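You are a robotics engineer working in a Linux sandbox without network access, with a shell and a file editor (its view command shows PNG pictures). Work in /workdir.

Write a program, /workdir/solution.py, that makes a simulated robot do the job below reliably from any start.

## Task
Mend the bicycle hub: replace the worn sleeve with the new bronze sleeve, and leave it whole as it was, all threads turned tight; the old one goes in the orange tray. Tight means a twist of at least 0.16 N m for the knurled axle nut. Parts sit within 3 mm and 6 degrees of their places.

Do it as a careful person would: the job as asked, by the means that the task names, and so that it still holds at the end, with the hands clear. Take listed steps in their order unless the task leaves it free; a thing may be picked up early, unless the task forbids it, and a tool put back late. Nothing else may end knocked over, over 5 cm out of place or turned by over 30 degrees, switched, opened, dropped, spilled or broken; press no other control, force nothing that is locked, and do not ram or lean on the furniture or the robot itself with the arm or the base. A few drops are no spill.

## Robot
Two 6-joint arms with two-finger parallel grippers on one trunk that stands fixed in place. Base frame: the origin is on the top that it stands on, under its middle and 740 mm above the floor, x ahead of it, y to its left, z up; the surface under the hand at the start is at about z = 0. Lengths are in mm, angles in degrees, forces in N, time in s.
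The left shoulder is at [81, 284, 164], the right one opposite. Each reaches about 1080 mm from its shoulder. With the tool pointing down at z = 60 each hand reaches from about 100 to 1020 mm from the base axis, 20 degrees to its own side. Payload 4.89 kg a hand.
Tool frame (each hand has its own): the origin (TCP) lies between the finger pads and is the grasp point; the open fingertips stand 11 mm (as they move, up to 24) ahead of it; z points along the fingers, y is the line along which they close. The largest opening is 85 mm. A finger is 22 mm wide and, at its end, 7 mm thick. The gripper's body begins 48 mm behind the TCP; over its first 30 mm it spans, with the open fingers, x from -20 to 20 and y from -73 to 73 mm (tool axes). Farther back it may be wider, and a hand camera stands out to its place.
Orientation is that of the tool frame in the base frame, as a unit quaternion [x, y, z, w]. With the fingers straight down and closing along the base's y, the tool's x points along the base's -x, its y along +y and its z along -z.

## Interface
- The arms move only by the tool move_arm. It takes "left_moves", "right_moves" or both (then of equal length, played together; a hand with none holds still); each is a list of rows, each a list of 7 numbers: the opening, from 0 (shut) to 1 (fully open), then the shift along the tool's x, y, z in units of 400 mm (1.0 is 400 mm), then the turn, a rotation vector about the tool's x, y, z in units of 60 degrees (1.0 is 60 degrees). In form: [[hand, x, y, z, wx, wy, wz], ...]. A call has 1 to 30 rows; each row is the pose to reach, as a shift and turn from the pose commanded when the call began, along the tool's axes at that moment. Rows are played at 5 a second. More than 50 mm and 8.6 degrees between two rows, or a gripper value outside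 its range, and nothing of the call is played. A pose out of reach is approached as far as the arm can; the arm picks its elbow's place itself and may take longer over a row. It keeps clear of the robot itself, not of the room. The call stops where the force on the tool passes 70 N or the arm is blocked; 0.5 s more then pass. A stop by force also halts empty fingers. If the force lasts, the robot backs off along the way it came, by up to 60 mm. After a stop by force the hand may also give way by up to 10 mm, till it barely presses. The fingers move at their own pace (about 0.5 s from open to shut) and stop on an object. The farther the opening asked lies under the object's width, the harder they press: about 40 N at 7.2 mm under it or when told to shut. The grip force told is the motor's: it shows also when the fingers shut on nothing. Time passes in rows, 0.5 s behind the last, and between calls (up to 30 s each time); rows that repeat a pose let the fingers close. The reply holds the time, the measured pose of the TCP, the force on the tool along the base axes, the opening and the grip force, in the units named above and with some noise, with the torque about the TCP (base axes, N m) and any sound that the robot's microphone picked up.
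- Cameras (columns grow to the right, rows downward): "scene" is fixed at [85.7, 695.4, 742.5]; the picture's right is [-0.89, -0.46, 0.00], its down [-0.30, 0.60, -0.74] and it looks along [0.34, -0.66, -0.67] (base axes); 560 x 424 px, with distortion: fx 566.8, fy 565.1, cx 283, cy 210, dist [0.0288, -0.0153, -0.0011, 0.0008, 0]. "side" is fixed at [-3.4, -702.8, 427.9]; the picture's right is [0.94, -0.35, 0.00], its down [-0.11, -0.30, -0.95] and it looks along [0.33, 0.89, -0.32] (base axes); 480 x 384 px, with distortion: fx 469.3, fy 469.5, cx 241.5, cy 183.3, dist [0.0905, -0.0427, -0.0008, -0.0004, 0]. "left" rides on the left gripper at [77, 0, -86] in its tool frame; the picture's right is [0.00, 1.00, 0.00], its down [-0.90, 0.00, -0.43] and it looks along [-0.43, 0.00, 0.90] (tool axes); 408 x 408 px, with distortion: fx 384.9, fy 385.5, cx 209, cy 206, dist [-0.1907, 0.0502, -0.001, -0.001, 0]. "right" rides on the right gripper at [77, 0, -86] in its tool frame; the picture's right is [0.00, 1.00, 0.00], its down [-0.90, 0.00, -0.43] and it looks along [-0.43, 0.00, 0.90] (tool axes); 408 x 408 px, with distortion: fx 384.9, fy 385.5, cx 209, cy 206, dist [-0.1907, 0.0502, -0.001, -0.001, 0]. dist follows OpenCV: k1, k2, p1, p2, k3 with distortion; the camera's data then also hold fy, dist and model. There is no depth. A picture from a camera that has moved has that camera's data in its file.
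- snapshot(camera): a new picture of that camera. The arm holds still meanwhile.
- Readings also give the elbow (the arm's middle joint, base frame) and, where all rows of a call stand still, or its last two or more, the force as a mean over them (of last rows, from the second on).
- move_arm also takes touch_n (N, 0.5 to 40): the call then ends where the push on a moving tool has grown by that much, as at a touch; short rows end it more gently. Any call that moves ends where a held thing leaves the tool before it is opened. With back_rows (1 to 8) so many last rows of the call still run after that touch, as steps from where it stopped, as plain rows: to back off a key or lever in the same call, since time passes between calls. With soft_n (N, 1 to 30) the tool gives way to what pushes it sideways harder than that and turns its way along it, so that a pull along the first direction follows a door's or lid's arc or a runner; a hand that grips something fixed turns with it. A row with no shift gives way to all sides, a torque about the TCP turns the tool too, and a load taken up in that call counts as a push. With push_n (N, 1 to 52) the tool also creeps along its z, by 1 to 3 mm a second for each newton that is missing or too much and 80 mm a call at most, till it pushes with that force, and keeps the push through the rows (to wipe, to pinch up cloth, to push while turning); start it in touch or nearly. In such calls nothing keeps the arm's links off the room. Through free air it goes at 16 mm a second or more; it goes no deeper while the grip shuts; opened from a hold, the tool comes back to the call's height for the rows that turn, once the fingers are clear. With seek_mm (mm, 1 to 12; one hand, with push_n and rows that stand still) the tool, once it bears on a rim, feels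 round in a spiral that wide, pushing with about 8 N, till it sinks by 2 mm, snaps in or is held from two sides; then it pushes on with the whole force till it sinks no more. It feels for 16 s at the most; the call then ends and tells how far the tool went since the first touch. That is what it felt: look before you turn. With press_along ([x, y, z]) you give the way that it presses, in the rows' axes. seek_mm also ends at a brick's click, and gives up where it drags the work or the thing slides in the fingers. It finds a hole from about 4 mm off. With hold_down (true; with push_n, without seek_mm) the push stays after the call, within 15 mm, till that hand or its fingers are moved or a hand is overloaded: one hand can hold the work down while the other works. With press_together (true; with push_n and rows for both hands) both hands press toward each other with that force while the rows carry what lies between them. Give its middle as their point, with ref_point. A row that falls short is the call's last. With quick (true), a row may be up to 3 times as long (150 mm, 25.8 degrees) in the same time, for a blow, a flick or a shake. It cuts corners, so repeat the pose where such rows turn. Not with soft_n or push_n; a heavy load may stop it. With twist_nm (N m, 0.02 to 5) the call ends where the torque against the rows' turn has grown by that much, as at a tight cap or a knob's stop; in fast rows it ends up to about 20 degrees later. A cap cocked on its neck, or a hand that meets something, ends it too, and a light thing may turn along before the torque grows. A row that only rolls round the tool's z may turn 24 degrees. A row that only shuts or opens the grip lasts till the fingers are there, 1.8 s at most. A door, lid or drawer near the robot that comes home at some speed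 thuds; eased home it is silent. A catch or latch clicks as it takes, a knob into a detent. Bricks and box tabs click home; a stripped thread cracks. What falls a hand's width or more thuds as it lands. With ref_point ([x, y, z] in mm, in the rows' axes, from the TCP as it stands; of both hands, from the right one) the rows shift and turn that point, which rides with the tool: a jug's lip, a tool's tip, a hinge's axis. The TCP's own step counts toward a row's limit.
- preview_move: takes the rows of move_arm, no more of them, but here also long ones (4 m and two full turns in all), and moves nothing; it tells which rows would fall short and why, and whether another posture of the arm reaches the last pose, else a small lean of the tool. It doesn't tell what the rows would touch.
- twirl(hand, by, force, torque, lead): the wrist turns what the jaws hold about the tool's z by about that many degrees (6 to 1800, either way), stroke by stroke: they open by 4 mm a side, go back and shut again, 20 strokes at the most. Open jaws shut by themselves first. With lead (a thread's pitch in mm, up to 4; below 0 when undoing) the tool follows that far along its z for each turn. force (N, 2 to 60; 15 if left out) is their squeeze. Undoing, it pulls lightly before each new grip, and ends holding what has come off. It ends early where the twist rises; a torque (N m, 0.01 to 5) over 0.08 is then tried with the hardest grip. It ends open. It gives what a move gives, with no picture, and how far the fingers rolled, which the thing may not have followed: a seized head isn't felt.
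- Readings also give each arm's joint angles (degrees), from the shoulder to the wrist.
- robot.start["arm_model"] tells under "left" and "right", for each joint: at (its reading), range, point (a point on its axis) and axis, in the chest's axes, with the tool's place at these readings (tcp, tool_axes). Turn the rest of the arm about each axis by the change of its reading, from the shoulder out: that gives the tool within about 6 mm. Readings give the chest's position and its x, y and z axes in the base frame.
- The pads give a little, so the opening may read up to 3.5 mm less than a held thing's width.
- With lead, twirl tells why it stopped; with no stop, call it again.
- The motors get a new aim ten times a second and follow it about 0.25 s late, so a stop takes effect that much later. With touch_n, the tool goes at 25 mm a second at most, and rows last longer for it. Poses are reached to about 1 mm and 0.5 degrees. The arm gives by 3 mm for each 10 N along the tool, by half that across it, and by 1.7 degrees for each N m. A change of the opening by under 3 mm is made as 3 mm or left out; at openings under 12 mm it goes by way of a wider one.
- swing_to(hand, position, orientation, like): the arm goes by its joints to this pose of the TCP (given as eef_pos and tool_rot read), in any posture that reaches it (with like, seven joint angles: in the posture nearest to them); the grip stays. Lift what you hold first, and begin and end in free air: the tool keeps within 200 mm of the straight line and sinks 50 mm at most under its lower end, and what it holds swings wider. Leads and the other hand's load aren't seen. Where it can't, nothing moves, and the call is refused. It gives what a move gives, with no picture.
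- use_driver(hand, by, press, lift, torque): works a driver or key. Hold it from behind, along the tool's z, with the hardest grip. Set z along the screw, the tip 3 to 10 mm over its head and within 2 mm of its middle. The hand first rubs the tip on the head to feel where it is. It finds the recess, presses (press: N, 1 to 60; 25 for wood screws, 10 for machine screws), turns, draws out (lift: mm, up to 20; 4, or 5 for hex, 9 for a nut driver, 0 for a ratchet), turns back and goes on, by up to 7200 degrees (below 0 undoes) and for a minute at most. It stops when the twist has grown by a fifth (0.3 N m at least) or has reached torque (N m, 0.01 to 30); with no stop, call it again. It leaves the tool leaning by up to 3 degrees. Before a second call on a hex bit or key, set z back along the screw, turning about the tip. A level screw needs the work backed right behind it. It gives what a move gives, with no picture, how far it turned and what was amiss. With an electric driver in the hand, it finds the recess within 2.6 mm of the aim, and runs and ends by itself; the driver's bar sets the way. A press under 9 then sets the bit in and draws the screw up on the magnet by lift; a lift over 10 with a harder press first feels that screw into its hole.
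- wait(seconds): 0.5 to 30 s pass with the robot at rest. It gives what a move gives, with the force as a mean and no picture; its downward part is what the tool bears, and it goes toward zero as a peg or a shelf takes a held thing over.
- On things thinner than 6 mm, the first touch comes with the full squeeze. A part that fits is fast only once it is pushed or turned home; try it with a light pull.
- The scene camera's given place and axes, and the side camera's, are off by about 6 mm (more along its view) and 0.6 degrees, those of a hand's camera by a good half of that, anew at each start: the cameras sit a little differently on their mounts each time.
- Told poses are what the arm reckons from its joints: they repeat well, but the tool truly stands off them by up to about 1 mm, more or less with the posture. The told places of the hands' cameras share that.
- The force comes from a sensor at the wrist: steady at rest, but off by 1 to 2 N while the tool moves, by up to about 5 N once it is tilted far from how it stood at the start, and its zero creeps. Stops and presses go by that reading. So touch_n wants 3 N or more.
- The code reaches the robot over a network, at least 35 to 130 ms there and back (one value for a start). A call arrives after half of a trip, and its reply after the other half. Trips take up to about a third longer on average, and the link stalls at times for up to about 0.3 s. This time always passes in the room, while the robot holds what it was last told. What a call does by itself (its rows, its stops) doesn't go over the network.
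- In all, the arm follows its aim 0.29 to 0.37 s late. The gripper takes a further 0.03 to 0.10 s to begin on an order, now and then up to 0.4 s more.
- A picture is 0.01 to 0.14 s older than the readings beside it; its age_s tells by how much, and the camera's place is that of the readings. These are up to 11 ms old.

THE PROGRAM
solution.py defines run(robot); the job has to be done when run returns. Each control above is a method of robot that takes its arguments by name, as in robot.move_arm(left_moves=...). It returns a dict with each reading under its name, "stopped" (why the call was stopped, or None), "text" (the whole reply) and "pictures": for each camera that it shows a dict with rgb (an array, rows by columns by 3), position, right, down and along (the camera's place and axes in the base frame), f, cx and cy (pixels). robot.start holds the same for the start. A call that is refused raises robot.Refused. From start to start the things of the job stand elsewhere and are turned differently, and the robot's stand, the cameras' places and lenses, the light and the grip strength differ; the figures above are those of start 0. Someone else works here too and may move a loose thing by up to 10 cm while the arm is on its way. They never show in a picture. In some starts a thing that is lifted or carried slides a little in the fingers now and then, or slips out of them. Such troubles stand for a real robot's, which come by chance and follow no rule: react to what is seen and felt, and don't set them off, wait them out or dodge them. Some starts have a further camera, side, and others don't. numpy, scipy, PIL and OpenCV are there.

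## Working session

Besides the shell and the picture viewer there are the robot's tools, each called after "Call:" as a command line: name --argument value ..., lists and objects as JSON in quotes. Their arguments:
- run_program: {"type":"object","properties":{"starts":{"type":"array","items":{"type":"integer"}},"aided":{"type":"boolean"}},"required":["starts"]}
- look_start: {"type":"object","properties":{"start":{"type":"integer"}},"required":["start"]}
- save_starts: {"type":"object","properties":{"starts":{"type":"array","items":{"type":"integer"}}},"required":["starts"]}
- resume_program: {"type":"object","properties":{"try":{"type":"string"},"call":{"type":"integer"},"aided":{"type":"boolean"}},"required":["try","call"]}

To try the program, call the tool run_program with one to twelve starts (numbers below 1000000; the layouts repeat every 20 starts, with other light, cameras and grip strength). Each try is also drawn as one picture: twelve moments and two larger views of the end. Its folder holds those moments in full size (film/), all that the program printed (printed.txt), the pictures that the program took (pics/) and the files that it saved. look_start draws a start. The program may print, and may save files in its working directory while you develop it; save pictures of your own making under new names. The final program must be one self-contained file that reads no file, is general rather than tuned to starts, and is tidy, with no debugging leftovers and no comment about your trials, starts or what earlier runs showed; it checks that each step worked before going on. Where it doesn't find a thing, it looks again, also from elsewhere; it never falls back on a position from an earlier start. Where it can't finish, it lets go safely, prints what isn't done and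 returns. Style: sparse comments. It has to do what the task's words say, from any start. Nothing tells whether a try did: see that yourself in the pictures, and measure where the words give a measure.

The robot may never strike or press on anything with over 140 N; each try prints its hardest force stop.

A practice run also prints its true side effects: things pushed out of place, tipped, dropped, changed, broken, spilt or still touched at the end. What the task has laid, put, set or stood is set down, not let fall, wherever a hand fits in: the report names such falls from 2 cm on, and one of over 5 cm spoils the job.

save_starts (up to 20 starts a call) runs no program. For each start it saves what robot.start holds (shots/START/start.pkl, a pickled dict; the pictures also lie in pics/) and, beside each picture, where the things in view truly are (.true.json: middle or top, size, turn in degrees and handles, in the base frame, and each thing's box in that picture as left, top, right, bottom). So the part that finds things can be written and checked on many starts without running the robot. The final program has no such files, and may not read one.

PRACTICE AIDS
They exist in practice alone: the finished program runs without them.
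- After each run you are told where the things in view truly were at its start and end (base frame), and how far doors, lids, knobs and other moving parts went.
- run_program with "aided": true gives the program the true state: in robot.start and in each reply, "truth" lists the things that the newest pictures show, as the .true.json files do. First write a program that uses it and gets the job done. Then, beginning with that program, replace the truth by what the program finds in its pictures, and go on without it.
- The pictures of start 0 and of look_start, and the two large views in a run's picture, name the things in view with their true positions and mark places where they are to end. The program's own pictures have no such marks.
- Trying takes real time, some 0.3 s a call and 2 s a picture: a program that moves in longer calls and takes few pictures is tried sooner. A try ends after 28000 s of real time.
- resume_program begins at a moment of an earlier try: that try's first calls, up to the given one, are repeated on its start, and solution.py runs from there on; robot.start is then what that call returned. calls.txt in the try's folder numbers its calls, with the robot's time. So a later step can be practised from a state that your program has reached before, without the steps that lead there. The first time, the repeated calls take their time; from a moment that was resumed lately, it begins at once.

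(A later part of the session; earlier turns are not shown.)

Call:
run_program --starts '[1,2,3,4,5,6,7,8,9,10,11,12]' --aided true

```text
start 1: the program ran to its end; ended at 419 s after 318 calls; force stops 0; side effects: coaster nut is still touched; picture: runs/010_start1/film.png
truly, at the start (base frame, mm): bronze sleeve middle [350.0, 138.0, 18.0], turned -20.0 degrees; hub shell middle [250.0, 147.0, 76.0], turned -90.0 degrees; sprocket middle [250.0, 147.0, 129.0], turned -90.0 degrees; knurled axle nut middle [250.0, 147.0, 147.0], turned -90.0 degrees; orange tray top [250.0, -153.0, 4.0], turned -90.0 degrees; hub leaflet middle [557.0, 232.0, 133.0], turned -81.0 degrees
truly, at the end (base frame, mm): bronze sleeve middle [250.0, 147.0, 72.0], turned 149.0 degrees; hub shell middle [250.0, 146.0, 76.0], turned 139.0 degrees; sprocket middle [250.0, 147.0, 129.0], turned -90.0 degrees; knurled axle nut middle [250.0, 147.0, 148.0], turned -106.0 degrees; worn sleeve middle [250.0, -153.0, 22.0], turned -90.0 degrees; orange tray top [250.0, -153.0, 4.0], turned -90.0 degrees; hub leaflet middle [557.0, 232.0, 133.0], turned -81.0 degrees; orange tray middle [250.0, -153.0, 15.0], turned -90.0 degrees; puncture kit middle [170.0, -880.0, 8.0], turned -6.0 degrees; brown mailer left inner wall middle [220.0, -1008.0, 2.0], turned to 0.0 degrees (shut 90.0, open 0.0); brown mailer left front ear middle [132.0, -1073.0, 2.0], turned to -0.0 degrees (shut 90.0, open 0.0)
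truly, parts that move: brown mailer left inner wall turns from 90 (shut) to 0 (open) degrees: 0 at the start, 0 to 0 on the way, 0 at the end; brown mailer left front ear turns from 90 (shut) to 0 (open) degrees: -0 at the start, -0 to -0 on the way, -0 at the end
Refused('the rows must be a list of 1 to 30 entries')

start 2: the program ran to its end; ended at 433 s after 306 calls; force stops 0; side effects: coaster nut is still touched; picture: runs/010_start2/film.png
truly, at the start (base frame, mm): bronze sleeve middle [392.0, -74.0, 18.0], turned 154.0 degrees; hub shell middle [300.0, 47.0, 76.0], turned -90.0 degrees; sprocket middle [300.0, 47.0, 129.0], turned -90.0 degrees; knurled axle nut middle [300.0, 47.0, 147.0], turned -90.0 degrees; orange tray top [298.0, -199.0, 4.0], turned 17.0 degrees; hub leaflet middle [652.0, -5.0, 133.0], turned -98.0 degrees; orange tray middle [298.0, -199.0, 15.0], turned 17.0 degrees
truly, at the end (base frame, mm): bronze sleeve middle [299.0, 46.0, 72.0], turned 170.0 degrees; hub shell middle [300.0, 46.0, 76.0], turned -90.0 degrees; sprocket middle [300.0, 46.0, 129.0], turned -90.0 degrees; knurled axle nut middle [300.0, 47.0, 148.0], turned -114.0 degrees; orange tray top [298.0, -199.0, 4.0], turned 17.0 degrees; orange tray middle [298.0, -199.0, 15.0], turned 17.0 degrees; hub leaflet middle [652.0, -5.0, 133.0], turned -98.0 degrees; puncture kit middle [220.0, -980.0, 8.0], turned -6.0 degrees
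Refused('the rows must be a list of 1 to 30 entries')

start 3: the program ran to its end; ended at 262 s after 220 calls; force stops 0; side effects: none; picture: runs/010_start3/film.png
truly, at the start (base frame, mm): bronze sleeve middle [462.0, -5.0, 18.0], turned -7.0 degrees; hub shell middle [300.0, 97.0, 76.0], turned -90.0 degrees; sprocket middle [300.0, 97.0, 129.0], turned -90.0 degrees; knurled axle nut middle [300.0, 97.0, 147.0], turned -90.0 degrees; orange tray top [300.0, -203.0, 4.0], turned -90.0 degrees; hub leaflet middle [684.0, 77.0, 133.0], turned -95.0 degrees; orange tray middle [300.0, -203.0, 15.0], turned -90.0 degrees
truly, at the end (base frame, mm): ball ring middle [300.0, 97.0, 47.0], turned -90.0 degrees; bronze sleeve middle [300.0, 98.0, 72.0], turned 6.0 degrees; hub shell middle [264.0, 400.0, 28.0], turned 124.0 degrees; sealed bearing middle [190.0, 10.0, 6.0], turned -120.0 degrees; sprocket middle [447.0, 106.0, 10.0], turned -134.0 degrees; knurled axle nut middle [158.0, 101.0, 8.0], turned -75.0 degrees; worn sleeve middle [300.0, -202.0, 22.0], turned -89.0 degrees; orange tray top [300.0, -203.0, 4.0], turned -90.0 degrees; orange tray middle [300.0, -203.0, 15.0], turned -90.0 degrees; hub leaflet middle [684.0, 77.0, 133.0], turned -95.0 degrees; puncture kit middle [220.0, -930.0, 8.0], turned -6.0 degrees
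RuntimeError('unreachable')

start 4: the program ran to its end; ended at 416 s after 306 calls; force stops 0; side effects: coaster nut is still touched; picture: runs/010_start4/film.png
truly, at the start (base frame, mm): bronze sleeve middle [154.0, 104.0, 18.0], turned 17.0 degrees; hub shell middle [250.0, 147.0, 76.0], turned -90.0 degrees; sprocket middle [250.0, 147.0, 129.0], turned -90.0 degrees; knurled axle nut middle [250.0, 147.0, 147.0], turned -90.0 degrees; orange tray top [276.0, -83.0, 4.0], turned -35.0 degrees; hub leaflet middle [584.0, 119.0, 133.0], turned -108.0 degrees; orange tray middle [276.0, -83.0, 15.0], turned -35.0 degrees
truly, at the end (base frame, mm): bronze sleeve middle [250.0, 147.0, 72.0], turned 0.0 degrees; hub shell middle [250.0, 147.0, 76.0], turned -180.0 degrees; sprocket middle [250.0, 147.0, 129.0], turned -90.0 degrees; knurled axle nut middle [250.0, 147.0, 148.0], turned -107.0 degrees; worn sleeve middle [276.0, -83.0, 22.0], turned -90.0 degrees; orange tray top [276.0, -83.0, 4.0], turned -36.0 degrees; orange tray middle [276.0, -83.0, 15.0], turned -36.0 degrees; hub leaflet middle [584.0, 119.0, 133.0], turned -108.0 degrees; puncture kit middle [170.0, -880.0, 8.0], turned -6.0 degrees; brown mailer left inner wall middle [220.0, -1008.0, 2.0], turned to 0.0 degrees (shut 90.0, open 0.0); brown mailer left front ear middle [132.0, -1073.0, 2.0], turned to -0.0 degrees (shut 90.0, open 0.0)
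truly, parts that move: brown mailer left inner wall turns from 90 (shut) to 0 (open) degrees: 0 at the start, 0 to 0 on the way, 0 at the end; brown mailer left front ear turns from 90 (shut) to 0 (open) degrees: -0 at the start, -0 to -0 on the way, -0 at the end
Refused('the rows must be a list of 1 to 30 entries')

start 5: the program ran to its end; ended at 449 s after 320 calls; force stops 1, the hardest at 70 N; side effects: coaster nut is still touched; picture: runs/010_start5/film.png
truly, at the start (base frame, mm): bronze sleeve middle [238.0, -28.0, 18.0], turned -180.0 degrees; hub shell middle [200.0, 97.0, 76.0], turned -90.0 degrees; sealed bearing middle [200.0, 97.0, 113.0], turned -90.0 degrees; sprocket middle [200.0, 97.0, 129.0], turned -90.0 degrees; knurled axle nut middle [200.0, 97.0, 147.0], turned -90.0 degrees; orange tray top [200.0, -203.0, 4.0], turned -90.0 degrees; hub leaflet middle [533.0, 199.0, 133.0], turned -70.0 degrees
truly, at the end (base frame, mm): bronze sleeve middle [201.0, 96.0, 72.0], turned 120.0 degrees; hub shell middle [201.0, 97.0, 76.0], turned -90.0 degrees; sealed bearing middle [201.0, 97.0, 113.0], turned -90.0 degrees; sprocket middle [200.0, 96.0, 129.0], turned -90.0 degrees; knurled axle nut middle [200.0, 97.0, 148.0], turned -119.0 degrees; orange tray top [200.0, -203.0, 4.0], turned -90.0 degrees; orange tray middle [200.0, -203.0, 15.0], turned -90.0 degrees; hub leaflet middle [533.0, 199.0, 133.0], turned -70.0 degrees; puncture kit middle [120.0, -930.0, 8.0], turned -6.0 degrees; valve box middle [250.0, -930.0, 8.0], turned 5.0 degrees; brown mailer left inner wall middle [170.0, -1058.0, 2.0], turned to 0.0 degrees (shut 90.0, open 0.0)
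truly, parts that move: brown mailer left inner wall turns from 90 (shut) to 0 (open) degrees: 0 at the start, 0 to 0 on the way, 0 at the end
Refused('the rows must be a list of 1 to 30 entries')

start 6: the program ran to its end; ended at 208 s after 166 calls; force stops 0; side effects: none; picture: runs/010_start6/film.png
truly, at the start (base frame, mm): bronze sleeve middle [133.0, -2.0, 18.0], turned 147.0 degrees; hub shell middle [250.0, 147.0, 76.0], turned -90.0 degrees; sprocket middle [250.0, 147.0, 129.0], turned -90.0 degrees; knurled axle nut middle [250.0, 147.0, 147.0], turned -90.0 degrees; orange tray top [329.0, -69.0, 4.0], turned -133.0 degrees; hub leaflet middle [505.0, 244.0, 133.0], turned -91.0 degrees; orange tray middle [329.0, -69.0, 15.0], turned -133.0 degrees
truly, at the end (base frame, mm): ball ring middle [250.0, 147.0, 47.0], turned -90.0 degrees; bronze sleeve middle [133.0, -2.0, 18.0], turned 147.0 degrees; hub shell middle [250.0, 153.0, 130.0], turned -92.0 degrees; sealed bearing middle [340.0, 371.0, 6.0], turned -135.0 degrees; sprocket middle [220.0, 21.0, 10.0], turned -60.0 degrees; knurled axle nut middle [320.0, 271.0, 8.0], turned -66.0 degrees; worn sleeve middle [250.0, 148.0, 72.0], turned -90.0 degrees; orange tray top [329.0, -69.0, 4.0], turned -133.0 degrees; hub leaflet middle [505.0, 244.0, 133.0], turned -91.0 degrees; orange tray middle [329.0, -69.0, 15.0], turned -133.0 degrees; puncture kit middle [170.0, -880.0, 8.0], turned -6.0 degrees; brown mailer left inner wall middle [220.0, -1008.0, 2.0], turned to 0.0 degrees (shut 90.0, open 0.0); brown mailer left front ear middle [132.0, -1073.0, 2.0], turned to -0.0 degrees (shut 90.0, open 0.0)
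truly, parts that move: brown mailer left inner wall turns from 90 (shut) to 0 (open) degrees: 0 at the start, 0 to 0 on the way, 0 at the end; brown mailer left front ear turns from 90 (shut) to 0 (open) degrees: -0 at the start, -0 to -0 on the way, -0 at the end
RuntimeError("tipped {'name': 'hub shell', 'centre': [250.0, 153.0, 130.0], 'size': [55.0, 55.0, 68.0], 'yaw': -92.0, 'tilt': 34, 'foot_top_z': [83.0, 177.0]}")

start 7: the program ran to its end; ended at 407 s after 308 calls; force stops 0; side effects: coaster nut is still touched; picture: runs/010_start7/film.png
truly, at the start (base frame, mm): bronze sleeve middle [120.0, 153.0, 18.0], turned -67.0 degrees; hub shell middle [200.0, 147.0, 76.0], turned -90.0 degrees; sprocket middle [200.0, 147.0, 129.0], turned -90.0 degrees; knurled axle nut middle [200.0, 147.0, 147.0], turned -90.0 degrees; orange tray top [253.0, -14.0, 4.0], turned 70.0 degrees; hub leaflet middle [542.0, 86.0, 133.0], turned -100.0 degrees; orange tray middle [253.0, -14.0, 15.0], turned 70.0 degrees
truly, at the end (base frame, mm): bronze sleeve middle [201.0, 147.0, 72.0], turned -66.0 degrees; hub shell middle [201.0, 147.0, 76.0], turned -90.0 degrees; sprocket middle [200.0, 147.0, 129.0], turned -90.0 degrees; knurled axle nut middle [200.0, 147.0, 148.0], turned -112.0 degrees; worn sleeve middle [253.0, -14.0, 22.0], turned -90.0 degrees; orange tray top [253.0, -14.0, 4.0], turned 70.0 degrees; orange tray middle [253.0, -14.0, 15.0], turned 70.0 degrees; hub leaflet middle [542.0, 86.0, 133.0], turned -100.0 degrees; puncture kit middle [120.0, -880.0, 8.0], turned -6.0 degrees; brown mailer left inner wall middle [170.0, -1008.0, 2.0], turned to 0.0 degrees (shut 90.0, open 0.0); valve box middle [250.0, -880.0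, 8.0], turned 5.0 degrees; brown mailer left wall top middle [170.0, -1038.0, 2.0], turned to 0.0 degrees (shut 90.0, open 0.0); brown mailer left front ear middle [82.0, -1073.0, 2.0], turned to -0.0 degrees (shut 90.0, open 0.0)
truly, parts that move: brown mailer left inner wall turns from 90 (shut) to 0 (open) degrees: 0 at the start, 0 to 0 on the way, 0 at the end; brown mailer left wall top turns from 90 (shut) to 0 (open) degrees: 0 at the start, 0 to 0 on the way, 0 at the end; brown mailer left front ear turns from 90 (shut) to 0 (open) degrees: -0 at the start, -0 to -0 on the way, -0 at the end
Refused('the rows must be a list of 1 to 30 entries')

start 8: the program ran to its end; ended at 444 s after 322 calls; force stops 0; side effects: coaster nut is still touched; picture: runs/010_start8/film.png
truly, at the start (base frame, mm): bronze sleeve middle [217.0, 204.0, 18.0], turned -118.0 degrees; hub shell middle [250.0, 97.0, 76.0], turned -90.0 degrees; sprocket middle [250.0, 97.0, 129.0], turned -90.0 degrees; knurled axle nut middle [250.0, 97.0, 147.0], turned -90.0 degrees; orange tray top [250.0, -203.0, 4.0], turned -90.0 degrees; hub leaflet middle [528.0, 96.0, 133.0], turned -90.0 degrees; orange tray middle [250.0, -203.0, 15.0], turned -90.0 degrees
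truly, at the end (base frame, mm): bronze sleeve middle [249.0, 96.0, 72.0], turned -60.0 degrees; hub shell middle [250.0, 96.0, 76.0], turned -90.0 degrees; sprocket middle [249.0, 97.0, 129.0], turned -103.0 degrees; knurled axle nut middle [250.0, 97.0, 148.0], turned -113.0 degrees; orange tray top [250.0, -203.0, 4.0], turned -90.0 degrees; hub leaflet middle [528.0, 96.0, 133.0], turned -90.0 degrees; orange tray middle [250.0, -203.0, 15.0], turned -90.0 degrees; puncture kit middle [170.0, -930.0, 8.0], turned -6.0 degrees
Refused('the rows must be a list of 1 to 30 entries')

start 9: the program ran to its end; ended at 402 s after 308 calls; force stops 0; side effects: coaster nut is still touched; picture: runs/010_start9/film.png
truly, at the start (base frame, mm): bronze sleeve middle [215.0, -25.0, 18.0], turned 99.0 degrees; hub shell middle [200.0, 97.0, 76.0], turned -90.0 degrees; sprocket middle [200.0, 97.0, 129.0], turned -90.0 degrees; knurled axle nut middle [200.0, 97.0, 147.0], turned -90.0 degrees; orange tray top [200.0, -203.0, 4.0], turned -90.0 degrees; hub leaflet middle [437.0, 25.0, 133.0], turned -83.0 degrees
truly, at the end (base frame, mm): bronze sleeve middle [200.0, 97.0, 72.0], turned 120.0 degrees; hub shell middle [200.0, 97.0, 76.0], turned 30.0 degrees; sprocket middle [200.0, 96.0, 129.0], turned -105.0 degrees; knurled axle nut middle [200.0, 97.0, 148.0], turned -119.0 degrees; worn sleeve middle [200.0, -203.0, 22.0], turned -90.0 degrees; orange tray top [200.0, -203.0, 4.0], turned -90.0 degrees; hub leaflet middle [437.0, 25.0, 133.0], turned -83.0 degrees; orange tray middle [200.0, -203.0, 15.0], turned -90.0 degrees; puncture kit middle [120.0, -930.0, 8.0], turned -6.0 degrees; valve box middle [250.0, -930.0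, 8.0], turned 5.0 degrees; brown mailer left inner wall middle [170.0, -1058.0, 2.0], turned to 0.0 degrees (shut 90.0, open 0.0)
truly, parts that move: brown mailer left inner wall turns from 90 (shut) to 0 (open) degrees: 0 at the start, 0 to 0 on the way, 0 at the end
Refused('the rows must be a list of 1 to 30 entries')

start 10: the program ran to its end; ended at 389 s after 314 calls; force stops 0; side effects: none; picture: runs/010_start10/film.png
truly, at the start (base frame, mm): bronze sleeve middle [310.0, 168.0, 18.0], turned 29.0 degrees; hub shell middle [300.0, 47.0, 76.0], turned -90.0 degrees; sprocket middle [300.0, 47.0, 129.0], turned -90.0 degrees; knurled axle nut middle [300.0, 47.0, 147.0], turned -90.0 degrees; orange tray top [300.0, -253.0, 4.0], turned -90.0 degrees; hub leaflet middle [603.0, -77.0, 133.0], turned -98.0 degrees; orange tray middle [300.0, -253.0, 15.0], turned -90.0 degrees
truly, at the end (base frame, mm): bronze sleeve middle [299.0, 46.0, 72.0], turned 103.0 degrees; hub shell middle [300.0, 47.0, 76.0], turned -90.0 degrees; sprocket middle [299.0, 47.0, 129.0], turned -92.0 degrees; knurled axle nut middle [450.0, 99.0, 8.0], turned 80.0 degrees; worn sleeve middle [299.0, -253.0, 22.0], turned -90.0 degrees; orange tray top [300.0, -253.0, 4.0], turned -90.0 degrees; hub leaflet middle [603.0, -77.0, 133.0], turned -98.0 degrees; puncture kit middle [220.0, -980.0, 8.0], turned -6.0 degrees
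RuntimeError("tipped {'name': 'knurled axle nut', 'centre': [450.0, 99.0, 8.0], 'size': [27.0, 27.0, 15.0], 'yaw': 80.0, 'tilt': 180, 'foot_top_z': [0.0, 15.0]}")

start 11: the program ran to its end; ended at 447 s after 320 calls; force stops 0; side effects: coaster nut is still touched; picture: runs/010_start11/film.png
truly, at the start (base frame, mm): bronze sleeve middle [195.0, 47.0, 18.0], turned 2.0 degrees; hub shell middle [250.0, 147.0, 76.0], turned -90.0 degrees; sprocket middle [250.0, 147.0, 129.0], turned -90.0 degrees; knurled axle nut middle [250.0, 147.0, 147.0], turned -90.0 degrees; orange tray top [250.0, -153.0, 4.0], turned -90.0 degrees; hub leaflet middle [575.0, 234.0, 133.0], turned -84.0 degrees
truly, at the end (base frame, mm): bronze sleeve middle [250.0, 147.0, 72.0], turned -29.0 degrees; hub shell middle [250.0, 147.0, 76.0], turned -90.0 degrees; sprocket middle [250.0, 147.0, 129.0], turned -91.0 degrees; knurled axle nut middle [250.0, 147.0, 148.0], turned -112.0 degrees; worn sleeve middle [250.0, -153.0, 22.0], turned -90.0 degrees; orange tray top [250.0, -153.0, 4.0], turned -90.0 degrees; hub leaflet middle [575.0, 234.0, 133.0], turned -84.0 degrees; orange tray middle [250.0, -153.0, 15.0], turned -90.0 degrees; puncture kit middle [170.0, -880.0, 8.0], turned -6.0 degrees; brown mailer left inner wall middle [220.0, -1008.0, 2.0], turned to 0.0 degrees (shut 90.0, open 0.0); brown mailer left front ear middle [132.0, -1073.0, 2.0], turned to -0.0 degrees (shut 90.0, open 0.0)
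truly, parts that move: brown mailer left inner wall turns from 90 (shut) to 0 (open) degrees: 0 at the start, 0 to 0 on the way, 0 at the end; brown mailer left front ear turns from 90 (shut) to 0 (open) degrees: -0 at the start, -0 to -0 on the way, -0 at the end
Refused('the rows must be a list of 1 to 30 entries')

start 12: the program ran to its end; ended at 226 s after 192 calls; force stops 0; side effects: none; picture: runs/010_start12/film.png
truly, at the start (base frame, mm): bronze sleeve middle [196.0, 223.0, 18.0], turned 111.0 degrees; hub shell middle [200.0, 97.0, 76.0], turned -90.0 degrees; sprocket middle [200.0, 97.0, 129.0], turned -90.0 degrees; knurled axle nut middle [200.0, 97.0, 147.0], turned -90.0 degrees; orange tray top [235.0, -62.0, 4.0], turned 8.0 degrees; hub leaflet middle [499.0, 110.0, 133.0], turned -107.0 degrees
truly, at the end (base frame, mm): ball ring middle [200.0, 97.0, 47.0], turned -90.0 degrees; bronze sleeve middle [196.0, 223.0, 18.0], turned 111.0 degrees; hub shell middle [370.0, 290.0, 34.0], turned -105.0 degrees; sealed bearing middle [320.0, 49.0, 6.0], turned -60.0 degrees; sprocket middle [290.0, 240.0, 10.0], turned -105.0 degrees; knurled axle nut middle [330.0, 150.0, 8.0], turned -90.0 degrees; worn sleeve middle [235.0, -62.0, 22.0], turned -90.0 degrees; orange tray top [235.0, -62.0, 4.0], turned 8.0 degrees; orange tray middle [235.0, -62.0, 15.0], turned 8.0 degrees; hub leaflet middle [499.0, 110.0, 133.0], turned -107.0 degrees; puncture kit middle [120.0, -930.0, 8.0], turned -6.0 degrees; valve box middle [250.0, -930.0, 8.0], turned 5.0 degrees; brown mailer left inner wall middle [170.0, -1058.0, 2.0], turned to 0.0 degrees (shut 90.0, open 0.0)
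truly, parts that move: brown mailer left inner wall turns from 90 (shut) to 0 (open) degrees: 0 at the start, 0 to 0 on the way, 0 at the end
RuntimeError('unreachable')
```

```bash
cd /workdir; for s in 1 2 3 4 5 6 7 8 9 10 11 12; do echo "== $s"; grep -E "LOST|MOVED|MISSED|STUCK|RESYNC|Error|after loss|free True|T lost" runs/010_start$s/log.txt | cut -c1-110; grep -c UNREACH runs/010_start$s/log.txt; done
```

```text
== 1
MOVED late hub shell
MOVED hub shell
3
== 2
0
== 3
LOST? hub shell t 193.7 p [329.3 -39.4 167.7] err [-0.7  0.6  0. ] [ 0.3 -0.  -0.1] q6 30.1 f [-0.5 -0.5  0.7]
   T lost [400.0, 170.0, 36.0] tilt 104 rel [-14.  219.8 133. ]
   T lost [313.0, 329.0, 28.0] tilt 90 rel [111.1 351.3 272.7]
after loss {'name': 'hub shell', 'centre': [310.0, 333.0, 28.0], 'size': [55.0, 55.0, 68.0], 'yaw': -56.0, 'ti
    raise RuntimeError('unreachable')
RuntimeError: unreachable
19
== 4
0
== 5
MISSED
0
== 6
LOST? hub shell t 191.2 p [249.  147.4 195.7] err [-1.   0.4  0. ] [ 0.  -0.2 -0.2] q6 31.4 f [ 0.1 -0.2  0.2]
   T lost [250.0, 147.0, 76.0] tilt 0 rel [ -0.5  -0.4 119.7]
   T lost [250.0, 147.0, 76.0] tilt 0 rel [ 1.000e-01 -3.000e-01  2.239e+02]
after loss {'name': 'hub shell', 'centre': [250.0, 147.0, 76.0], 'size': [55.0, 55.0, 68.0], 'yaw': -90.0, 'ti
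LOST? hub shell t 202.6 p [248.8 147.2 245.1] err [-1.2  0.2  0. ] [ 0.2 -0.3 -0.2] q6 31.7 f [0.1 0.  0. ] tq
   T lost [250.0, 153.0, 130.0] tilt 34 rel [ -0.5   5.3 115.1]
   T lost [250.0, 153.0, 130.0] tilt 34 rel [ -0.7   5.2 170. ]
after loss {'name': 'hub shell', 'centre': [250.0, 153.0, 130.0], 'size': [55.0, 55.0, 68.0], 'yaw': -92.0, 't
    if T[name]['tilt'] > 10: raise RuntimeError('tipped ' + str(T[name]))
RuntimeError: tipped {'name': 'hub shell', 'centre': [250.0, 153.0, 130.0], 'size': [55.0, 55.0, 68.0], 'yaw':
0
== 7
0
== 8
LOST? sprocket t 325.2 p [359.9   9.  165.4] err [-0.1  0.   0. ] [-0.2 -0.3 -0.1] q6 53.5 f [ 0.2  0.5 -0.2] 
   T lost [367.0, 49.0, 10.0] tilt 0 rel [-16.6  37.5 155.3]
   T lost [367.0, 49.0, 10.0] tilt 0 rel [-16.8  38.  289.8]
after loss {'name': 'sprocket', 'centre': [367.0, 49.0, 10.0], 'size': [68.0, 68.0, 20.0], 'yaw': -73.0, 'tilt
0
== 9
0
== 10
LOST? sealed bearing t 306.7 p [269.6 -90.1 126.8] err [-0.4 -0.1  0. ] [-0.3 -0.1  0.1] q6 8.7 f [-0.4  0.2 -
   T lost [267.0, -86.0, 6.0] tilt 0 rel [  5.4   1.3 120.8]
   T lost [267.0, -86.0, 6.0] tilt 0 rel [  6.    1.1 294. ]
after loss {'name': 'sealed bearing', 'centre': [267.0, -86.0, 6.0], 'size': [31.0, 31.0, 12.0], 'yaw': -134.0
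LOST? sprocket t 344.9 p [188.3 -40.1 170.1] err [-0.7 -0.1  0. ] [-0.4 -0.3  0.1] q6 43.2 f [ 0.3 -0.1 -0.6] 
   T lost [189.0, -37.0, 10.0] tilt 0 rel [  1.2   4.  160.1]
   T lost [189.0, -37.0, 10.0] tilt 0 rel [  1.2   4.4 290.4]
after loss {'name': 'sprocket', 'centre': [189.0, -37.0, 10.0], 'size': [68.0, 68.0, 20.0], 'yaw': -107.0, 'ti
RESYNC t 373.3 p [438.8  51.4 250.3] err [-1.2  1.4  0.3] [-0.4  0.   0.2] q6 -15.5 f [ 0.2  0.  -0.1] tq [-0.
LOST? knurled axle nut t 382.7 p [440.7  48.6 138.8] err [ 0.7 -1.4  0. ] [-0.5 -0.4  0.2] q6 -15.2 f [ 0.2  0
   T lost [450.0, 99.0, 8.0] tilt 180 rel [ 30.4  42.6 130.4]
   T lost [450.0, 99.0, 8.0] tilt 180 rel [ 30.3  42.7 291.7]
after loss {'name': 'knurled axle nut', 'centre': [450.0, 99.0, 8.0], 'size': [27.0, 27.0, 15.0], 'yaw': 80.0,
    if T[name]['tilt'] > 10: raise RuntimeError('tipped ' + str(T[name]))
RuntimeError: tipped {'name': 'knurled axle nut', 'centre': [450.0, 99.0, 8.0], 'size': [27.0, 27.0, 15.0], 'y
0
== 11
MISSED
0
== 12
    raise RuntimeError('unreachable')
RuntimeError: unreachable
19
```

```bash
cd /workdir; python3 - <<'EOF'
import pickle,glob,numpy as np
from scipy.spatial.transform import Rotation as Rot
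for d in sorted(glob.glob('runs/009*')+glob.glob('runs/010*')):
    L=pickle.load(open(d+'/log.pkl','rb')); out=[]
    ref=None
    for l in L:
        k,_,n=l['tag'].partition(' ')
        t=[t for t in l['truth'] if t['name']==n]
        if k=='lost' and (not out or out[-1]!='LOST'): out.append('LOST')
        if not t: continue
        rel=Rot.from_quat(l['quat']).inv().apply(np.array(t[0]['centre'])-l['p'])
        if k in('ref','grip'): ref=rel
        elif k in('held','set','above') and ref is not None:
            e=rel-ref
            if np.abs(e).max()>1.7 or t[0]['tilt']>1: out.append(f"{k} {n.split()[-1]} x{e[0]:.0f} z{e[2]:.1f} t{t[0]['tilt']}"); ref=rel
    print(d[5:],out)
EOF
grep -B7 -A3 MISSED runs/010_start5/log.txt | cut -c1-230; grep -B4 -A3 MISSED runs/010_start11/log.txt | cut -c1-200; grep UNREACH runs/010_start12/log.txt | cut -c1-200 | head -3;  grep UNREACH runs/010_start1/log.txt | cut -c1-200 | head -3; grep loosen runs/010_start{1,2,3}/log.txt | sed 's/.*tq//' | awk '{printf "%s ", $0; if (NR%6==0) print ""}' | cut -c1-300
```

```text
009_start0 ['held sprocket x1 z3.3 t0', 'held bearing x0 z4.0 t0', 'set sleeve x-1 z2.1 t0', 'held shell x-1 z3.9 t0', 'LOST']
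009_start13 ['set sleeve x-1 z4.5 t0']
010_start1 []
010_start10 ['LOST']
010_start11 []
010_start12 []
010_start2 []
010_start3 ['held nut x2 z-0.4 t0', 'LOST', 'set shell x177 z-1.4 t90', 'held sleeve x-1 z0.2 t2']
010_start4 ['held shell x-0 z4.3 t0', 'held bearing x0 z0.5 t0']
010_start5 []
010_start6 ['LOST']
010_start7 []
010_start8 ['held sleeve x0 z4.4 t0', 'LOST']
010_start9 []
enter t 318.9 p [200.7  96.6 135. ] err [ 0.7 -0.4  0. ] [ 0.1 -0.1  0.1] q6 44.4 f [-0.7 -0.7  0.5] tq [ 0.05 -0.1   0.01] w 31.2 gf 45.0 ['stopped in row 17 (left hand): the force on the tool changed by as much as was asked; the
   T seated sealed bearing [201.0, 97.0, 113.0] tilt 0 rel [-0.3  0.4 22. ]
   T stack sealed bearing [201.0, 97.0, 113.0] tilt 0 rel [ -0.6  -0.8 117.2]
   T wide sprocket [270.0, 220.0, 10.0] tilt 0 rel [-0.000e+00  1.000e-01  2.399e+02]
   T close sprocket [270.0, 220.0, 10.0] tilt 0 rel [-0.2 -0.3 70.4]
grip sprocket t 330.2 p [269.9 219.7  30.3] err [-0.1 -0.3  0.3] [0.1 0.  0.1] q6 16.3 f [-0.4 -0.3  0. ] tq [ 0.03 -0.07  0.01] w 32.8 gf 0.1 ['stops so far: 1, the hardest at 70 N', 'stopped in row 1 (left hand): the force on th
   T grip sprocket [270.0, 220.0, 10.0] tilt 0 rel [-0.1  0.3 20.3]
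MISSED
   T wide sprocket [270.0, 220.0, 10.0] tilt 0 rel [8.000e-01 1.000e-01 2.403e+02]
   T wide sprocket [270.0, 220.0, 10.0] tilt 0 rel [8.000e-01 1.000e-01 2.403e+02]
   T close sprocket [270.0, 220.0, 10.0] tilt 0 rel [-0.2 -0.1 70.8]
   T wide sprocket [280.0, 10.0, 10.0] tilt 0 rel [-7.000e-01 -2.000e-01  2.408e+02]
   T close sprocket [280.0, 10.0, 10.0] tilt 0 rel [-0.5  0.2 70.6]
grip sprocket t 326.5 p [280.    9.7  30.5] err [ 0.  -0.3  0.5] [0.  0.1 0.1] q6 30.1 f [-0.4  0.1  0.4] tq [-0.01 -0.07  0.04] w 0.0 gf 36.3 []
   T grip sprocket [203.0, 10.0, 10.0] tilt 0 rel [ 74.4 -19.5  20.7]
MISSED
   T wide sprocket [203.0, 10.0, 10.0] tilt 0 rel [ 73.8 -19.8 240.1]
   T wide sprocket [203.0, 10.0, 10.0] tilt 0 rel [ 1.0e-01 -3.0e-01  2.4e+02]
   T close sprocket [203.0, 10.0, 10.0] tilt 0 rel [-0.2 -0.2 69.7]
UNREACHABLE [196. 223.] -120 left hand would fall short: row 2 (row 2: the arm would meet the robot's body; short by 11.0 mm and 0.0 degrees; no clear posture reaches the last pos
UNREACHABLE [196. 223.] -45 left hand would fall short: row 2 (row 2: the arm would meet the robot's body; short by 11.0 mm and 0.0 degrees; no clear posture reaches the last pos
UNREACHABLE [196. 223.] 45 left hand would fall short: row 2 (row 2: the arm would meet the robot's body; short by 11.0 mm and 0.0 degrees; no clear posture reaches the last pos
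UNREACHABLE [379. 139.] -150 left hand would fall short: row 1, 2 (row 1: joint 6 at its end (1 is at the shoulder); short by 3.0 mm and 58.0 degrees; another posture of the arm r
UNREACHABLE [379. 139.] -165 left hand would fall short: row 1, 2 (row 1: joint 6 at its end (1 is at the shoulder); short by 3.0 mm and 42.0 degrees; another posture of the arm r
UNREACHABLE [379. 139.] -180 left hand would fall short: row 1, 2 (row 1: joint 6 at its end (1 is at the shoulder); short by 3.0 mm and 27.0 degrees; another posture of the arm r
 [ 0.05 -0.05 -0.28] w 28.1 gf 38.9 []  [ 0.01  0.   -0.27] w 28.1 gf 38.9 []  [ 0.01  0.01 -0.29] w 28.1 gf 38.0 []  [ 0.1   0.   -0.27] w 28.1 gf 38.5 []  [ 0.1  -0.06 -0.29] w 28.1 gf 38.9 []  [ 0.03 -0.03 -0.29] w 28.1 gf 38.6 [] 
 [-0.01 -0.04 -0.29] w 27.6 gf 35.7 []  [ 0.04 -0.11 -0.32] w 27.6 gf 36.0 []  [ 0.04 -0.11 -0.29] w 27.6 gf 36.0 []  [ 0.03 -0.05 -0.29] w 27.6 gf 35.3 []  [-0.02 -0.05 -0.3 ] w 27.6 gf 35.6 []  [ 0.   -0.06 -0.3 ] w 27.6 gf 35.6 [] 
 [ 0.02  0.   -0.3 ] w 28.1 gf 43.7 []  [ 0.01  0.07 -0.32] w 28.1 gf 43.1 []  [ 0.05 -0.02 -0.29] w 28.1 gf 43.4 []  [-0.03  0.07 -0.31] w 28.1 gf 43.7 []  [-0.04  0.04 -0.3 ] w 28.1 gf 43.4 []  [-0.02  0.03 -0.3 ] w 28.1 gf 43.3 [] 
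```

```bash
cd /workdir; cat > show.py <<'EOF'
import pickle,cv2,numpy as np,sys
def sheet(items,out='tmp/a.png',cols=4,sc=1.):
    ims=[]
    for im,t in items:
        im=np.ascontiguousarray(im)
        if sc!=1: im=cv2.resize(im,None,fx=sc,fy=sc,interpolation=cv2.INTER_CUBIC if sc>1 else cv2.INTER_AREA)
        cv2.putText(im,t,(4,14),0,.5,(0,255,255),1); ims.append(im)
    h=max(i.shape[0] for i in ims); w=max(i.shape[1] for i in ims)
    ims=[cv2.copyMakeBorder(i,0,h-i.shape[0],0,w-i.shape[1],0) for i in ims]
    while len(ims)%cols: ims.append(ims[0]*0)
    cv2.imwrite(out,np.vstack([np.hstack(ims[i:i+cols]) for i in range(0,len(ims),cols)]))
def load(r): return pickle.load(open(f'runs/{r}/log.pkl','rb'))
EOF
python3 - <<'EOF'
from show import *
it=[]
for r,idx in (('010_start3',None),('010_start6',None),('010_start10',None)):
    L=load(r); ii=[i for i,l in enumerate(L) if l['tag']=='lost']
    ii={'010_start3':ii[:2],'010_start6':[ii[2],ii[3],len(L)-1],'010_start10':[ii[0],ii[-2],len(L)-1]}[r]
    it+=[(L[i]['pic']['rgb'][::-1,::-1,::-1],f"{r} {i} {L[i]['tag']}") for i in ii]
sheet(it)
EOF
```

```text
Traceback (most recent call last):
  File "<stdin>", line 5, in <module>
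IndexError: list index out of range
```

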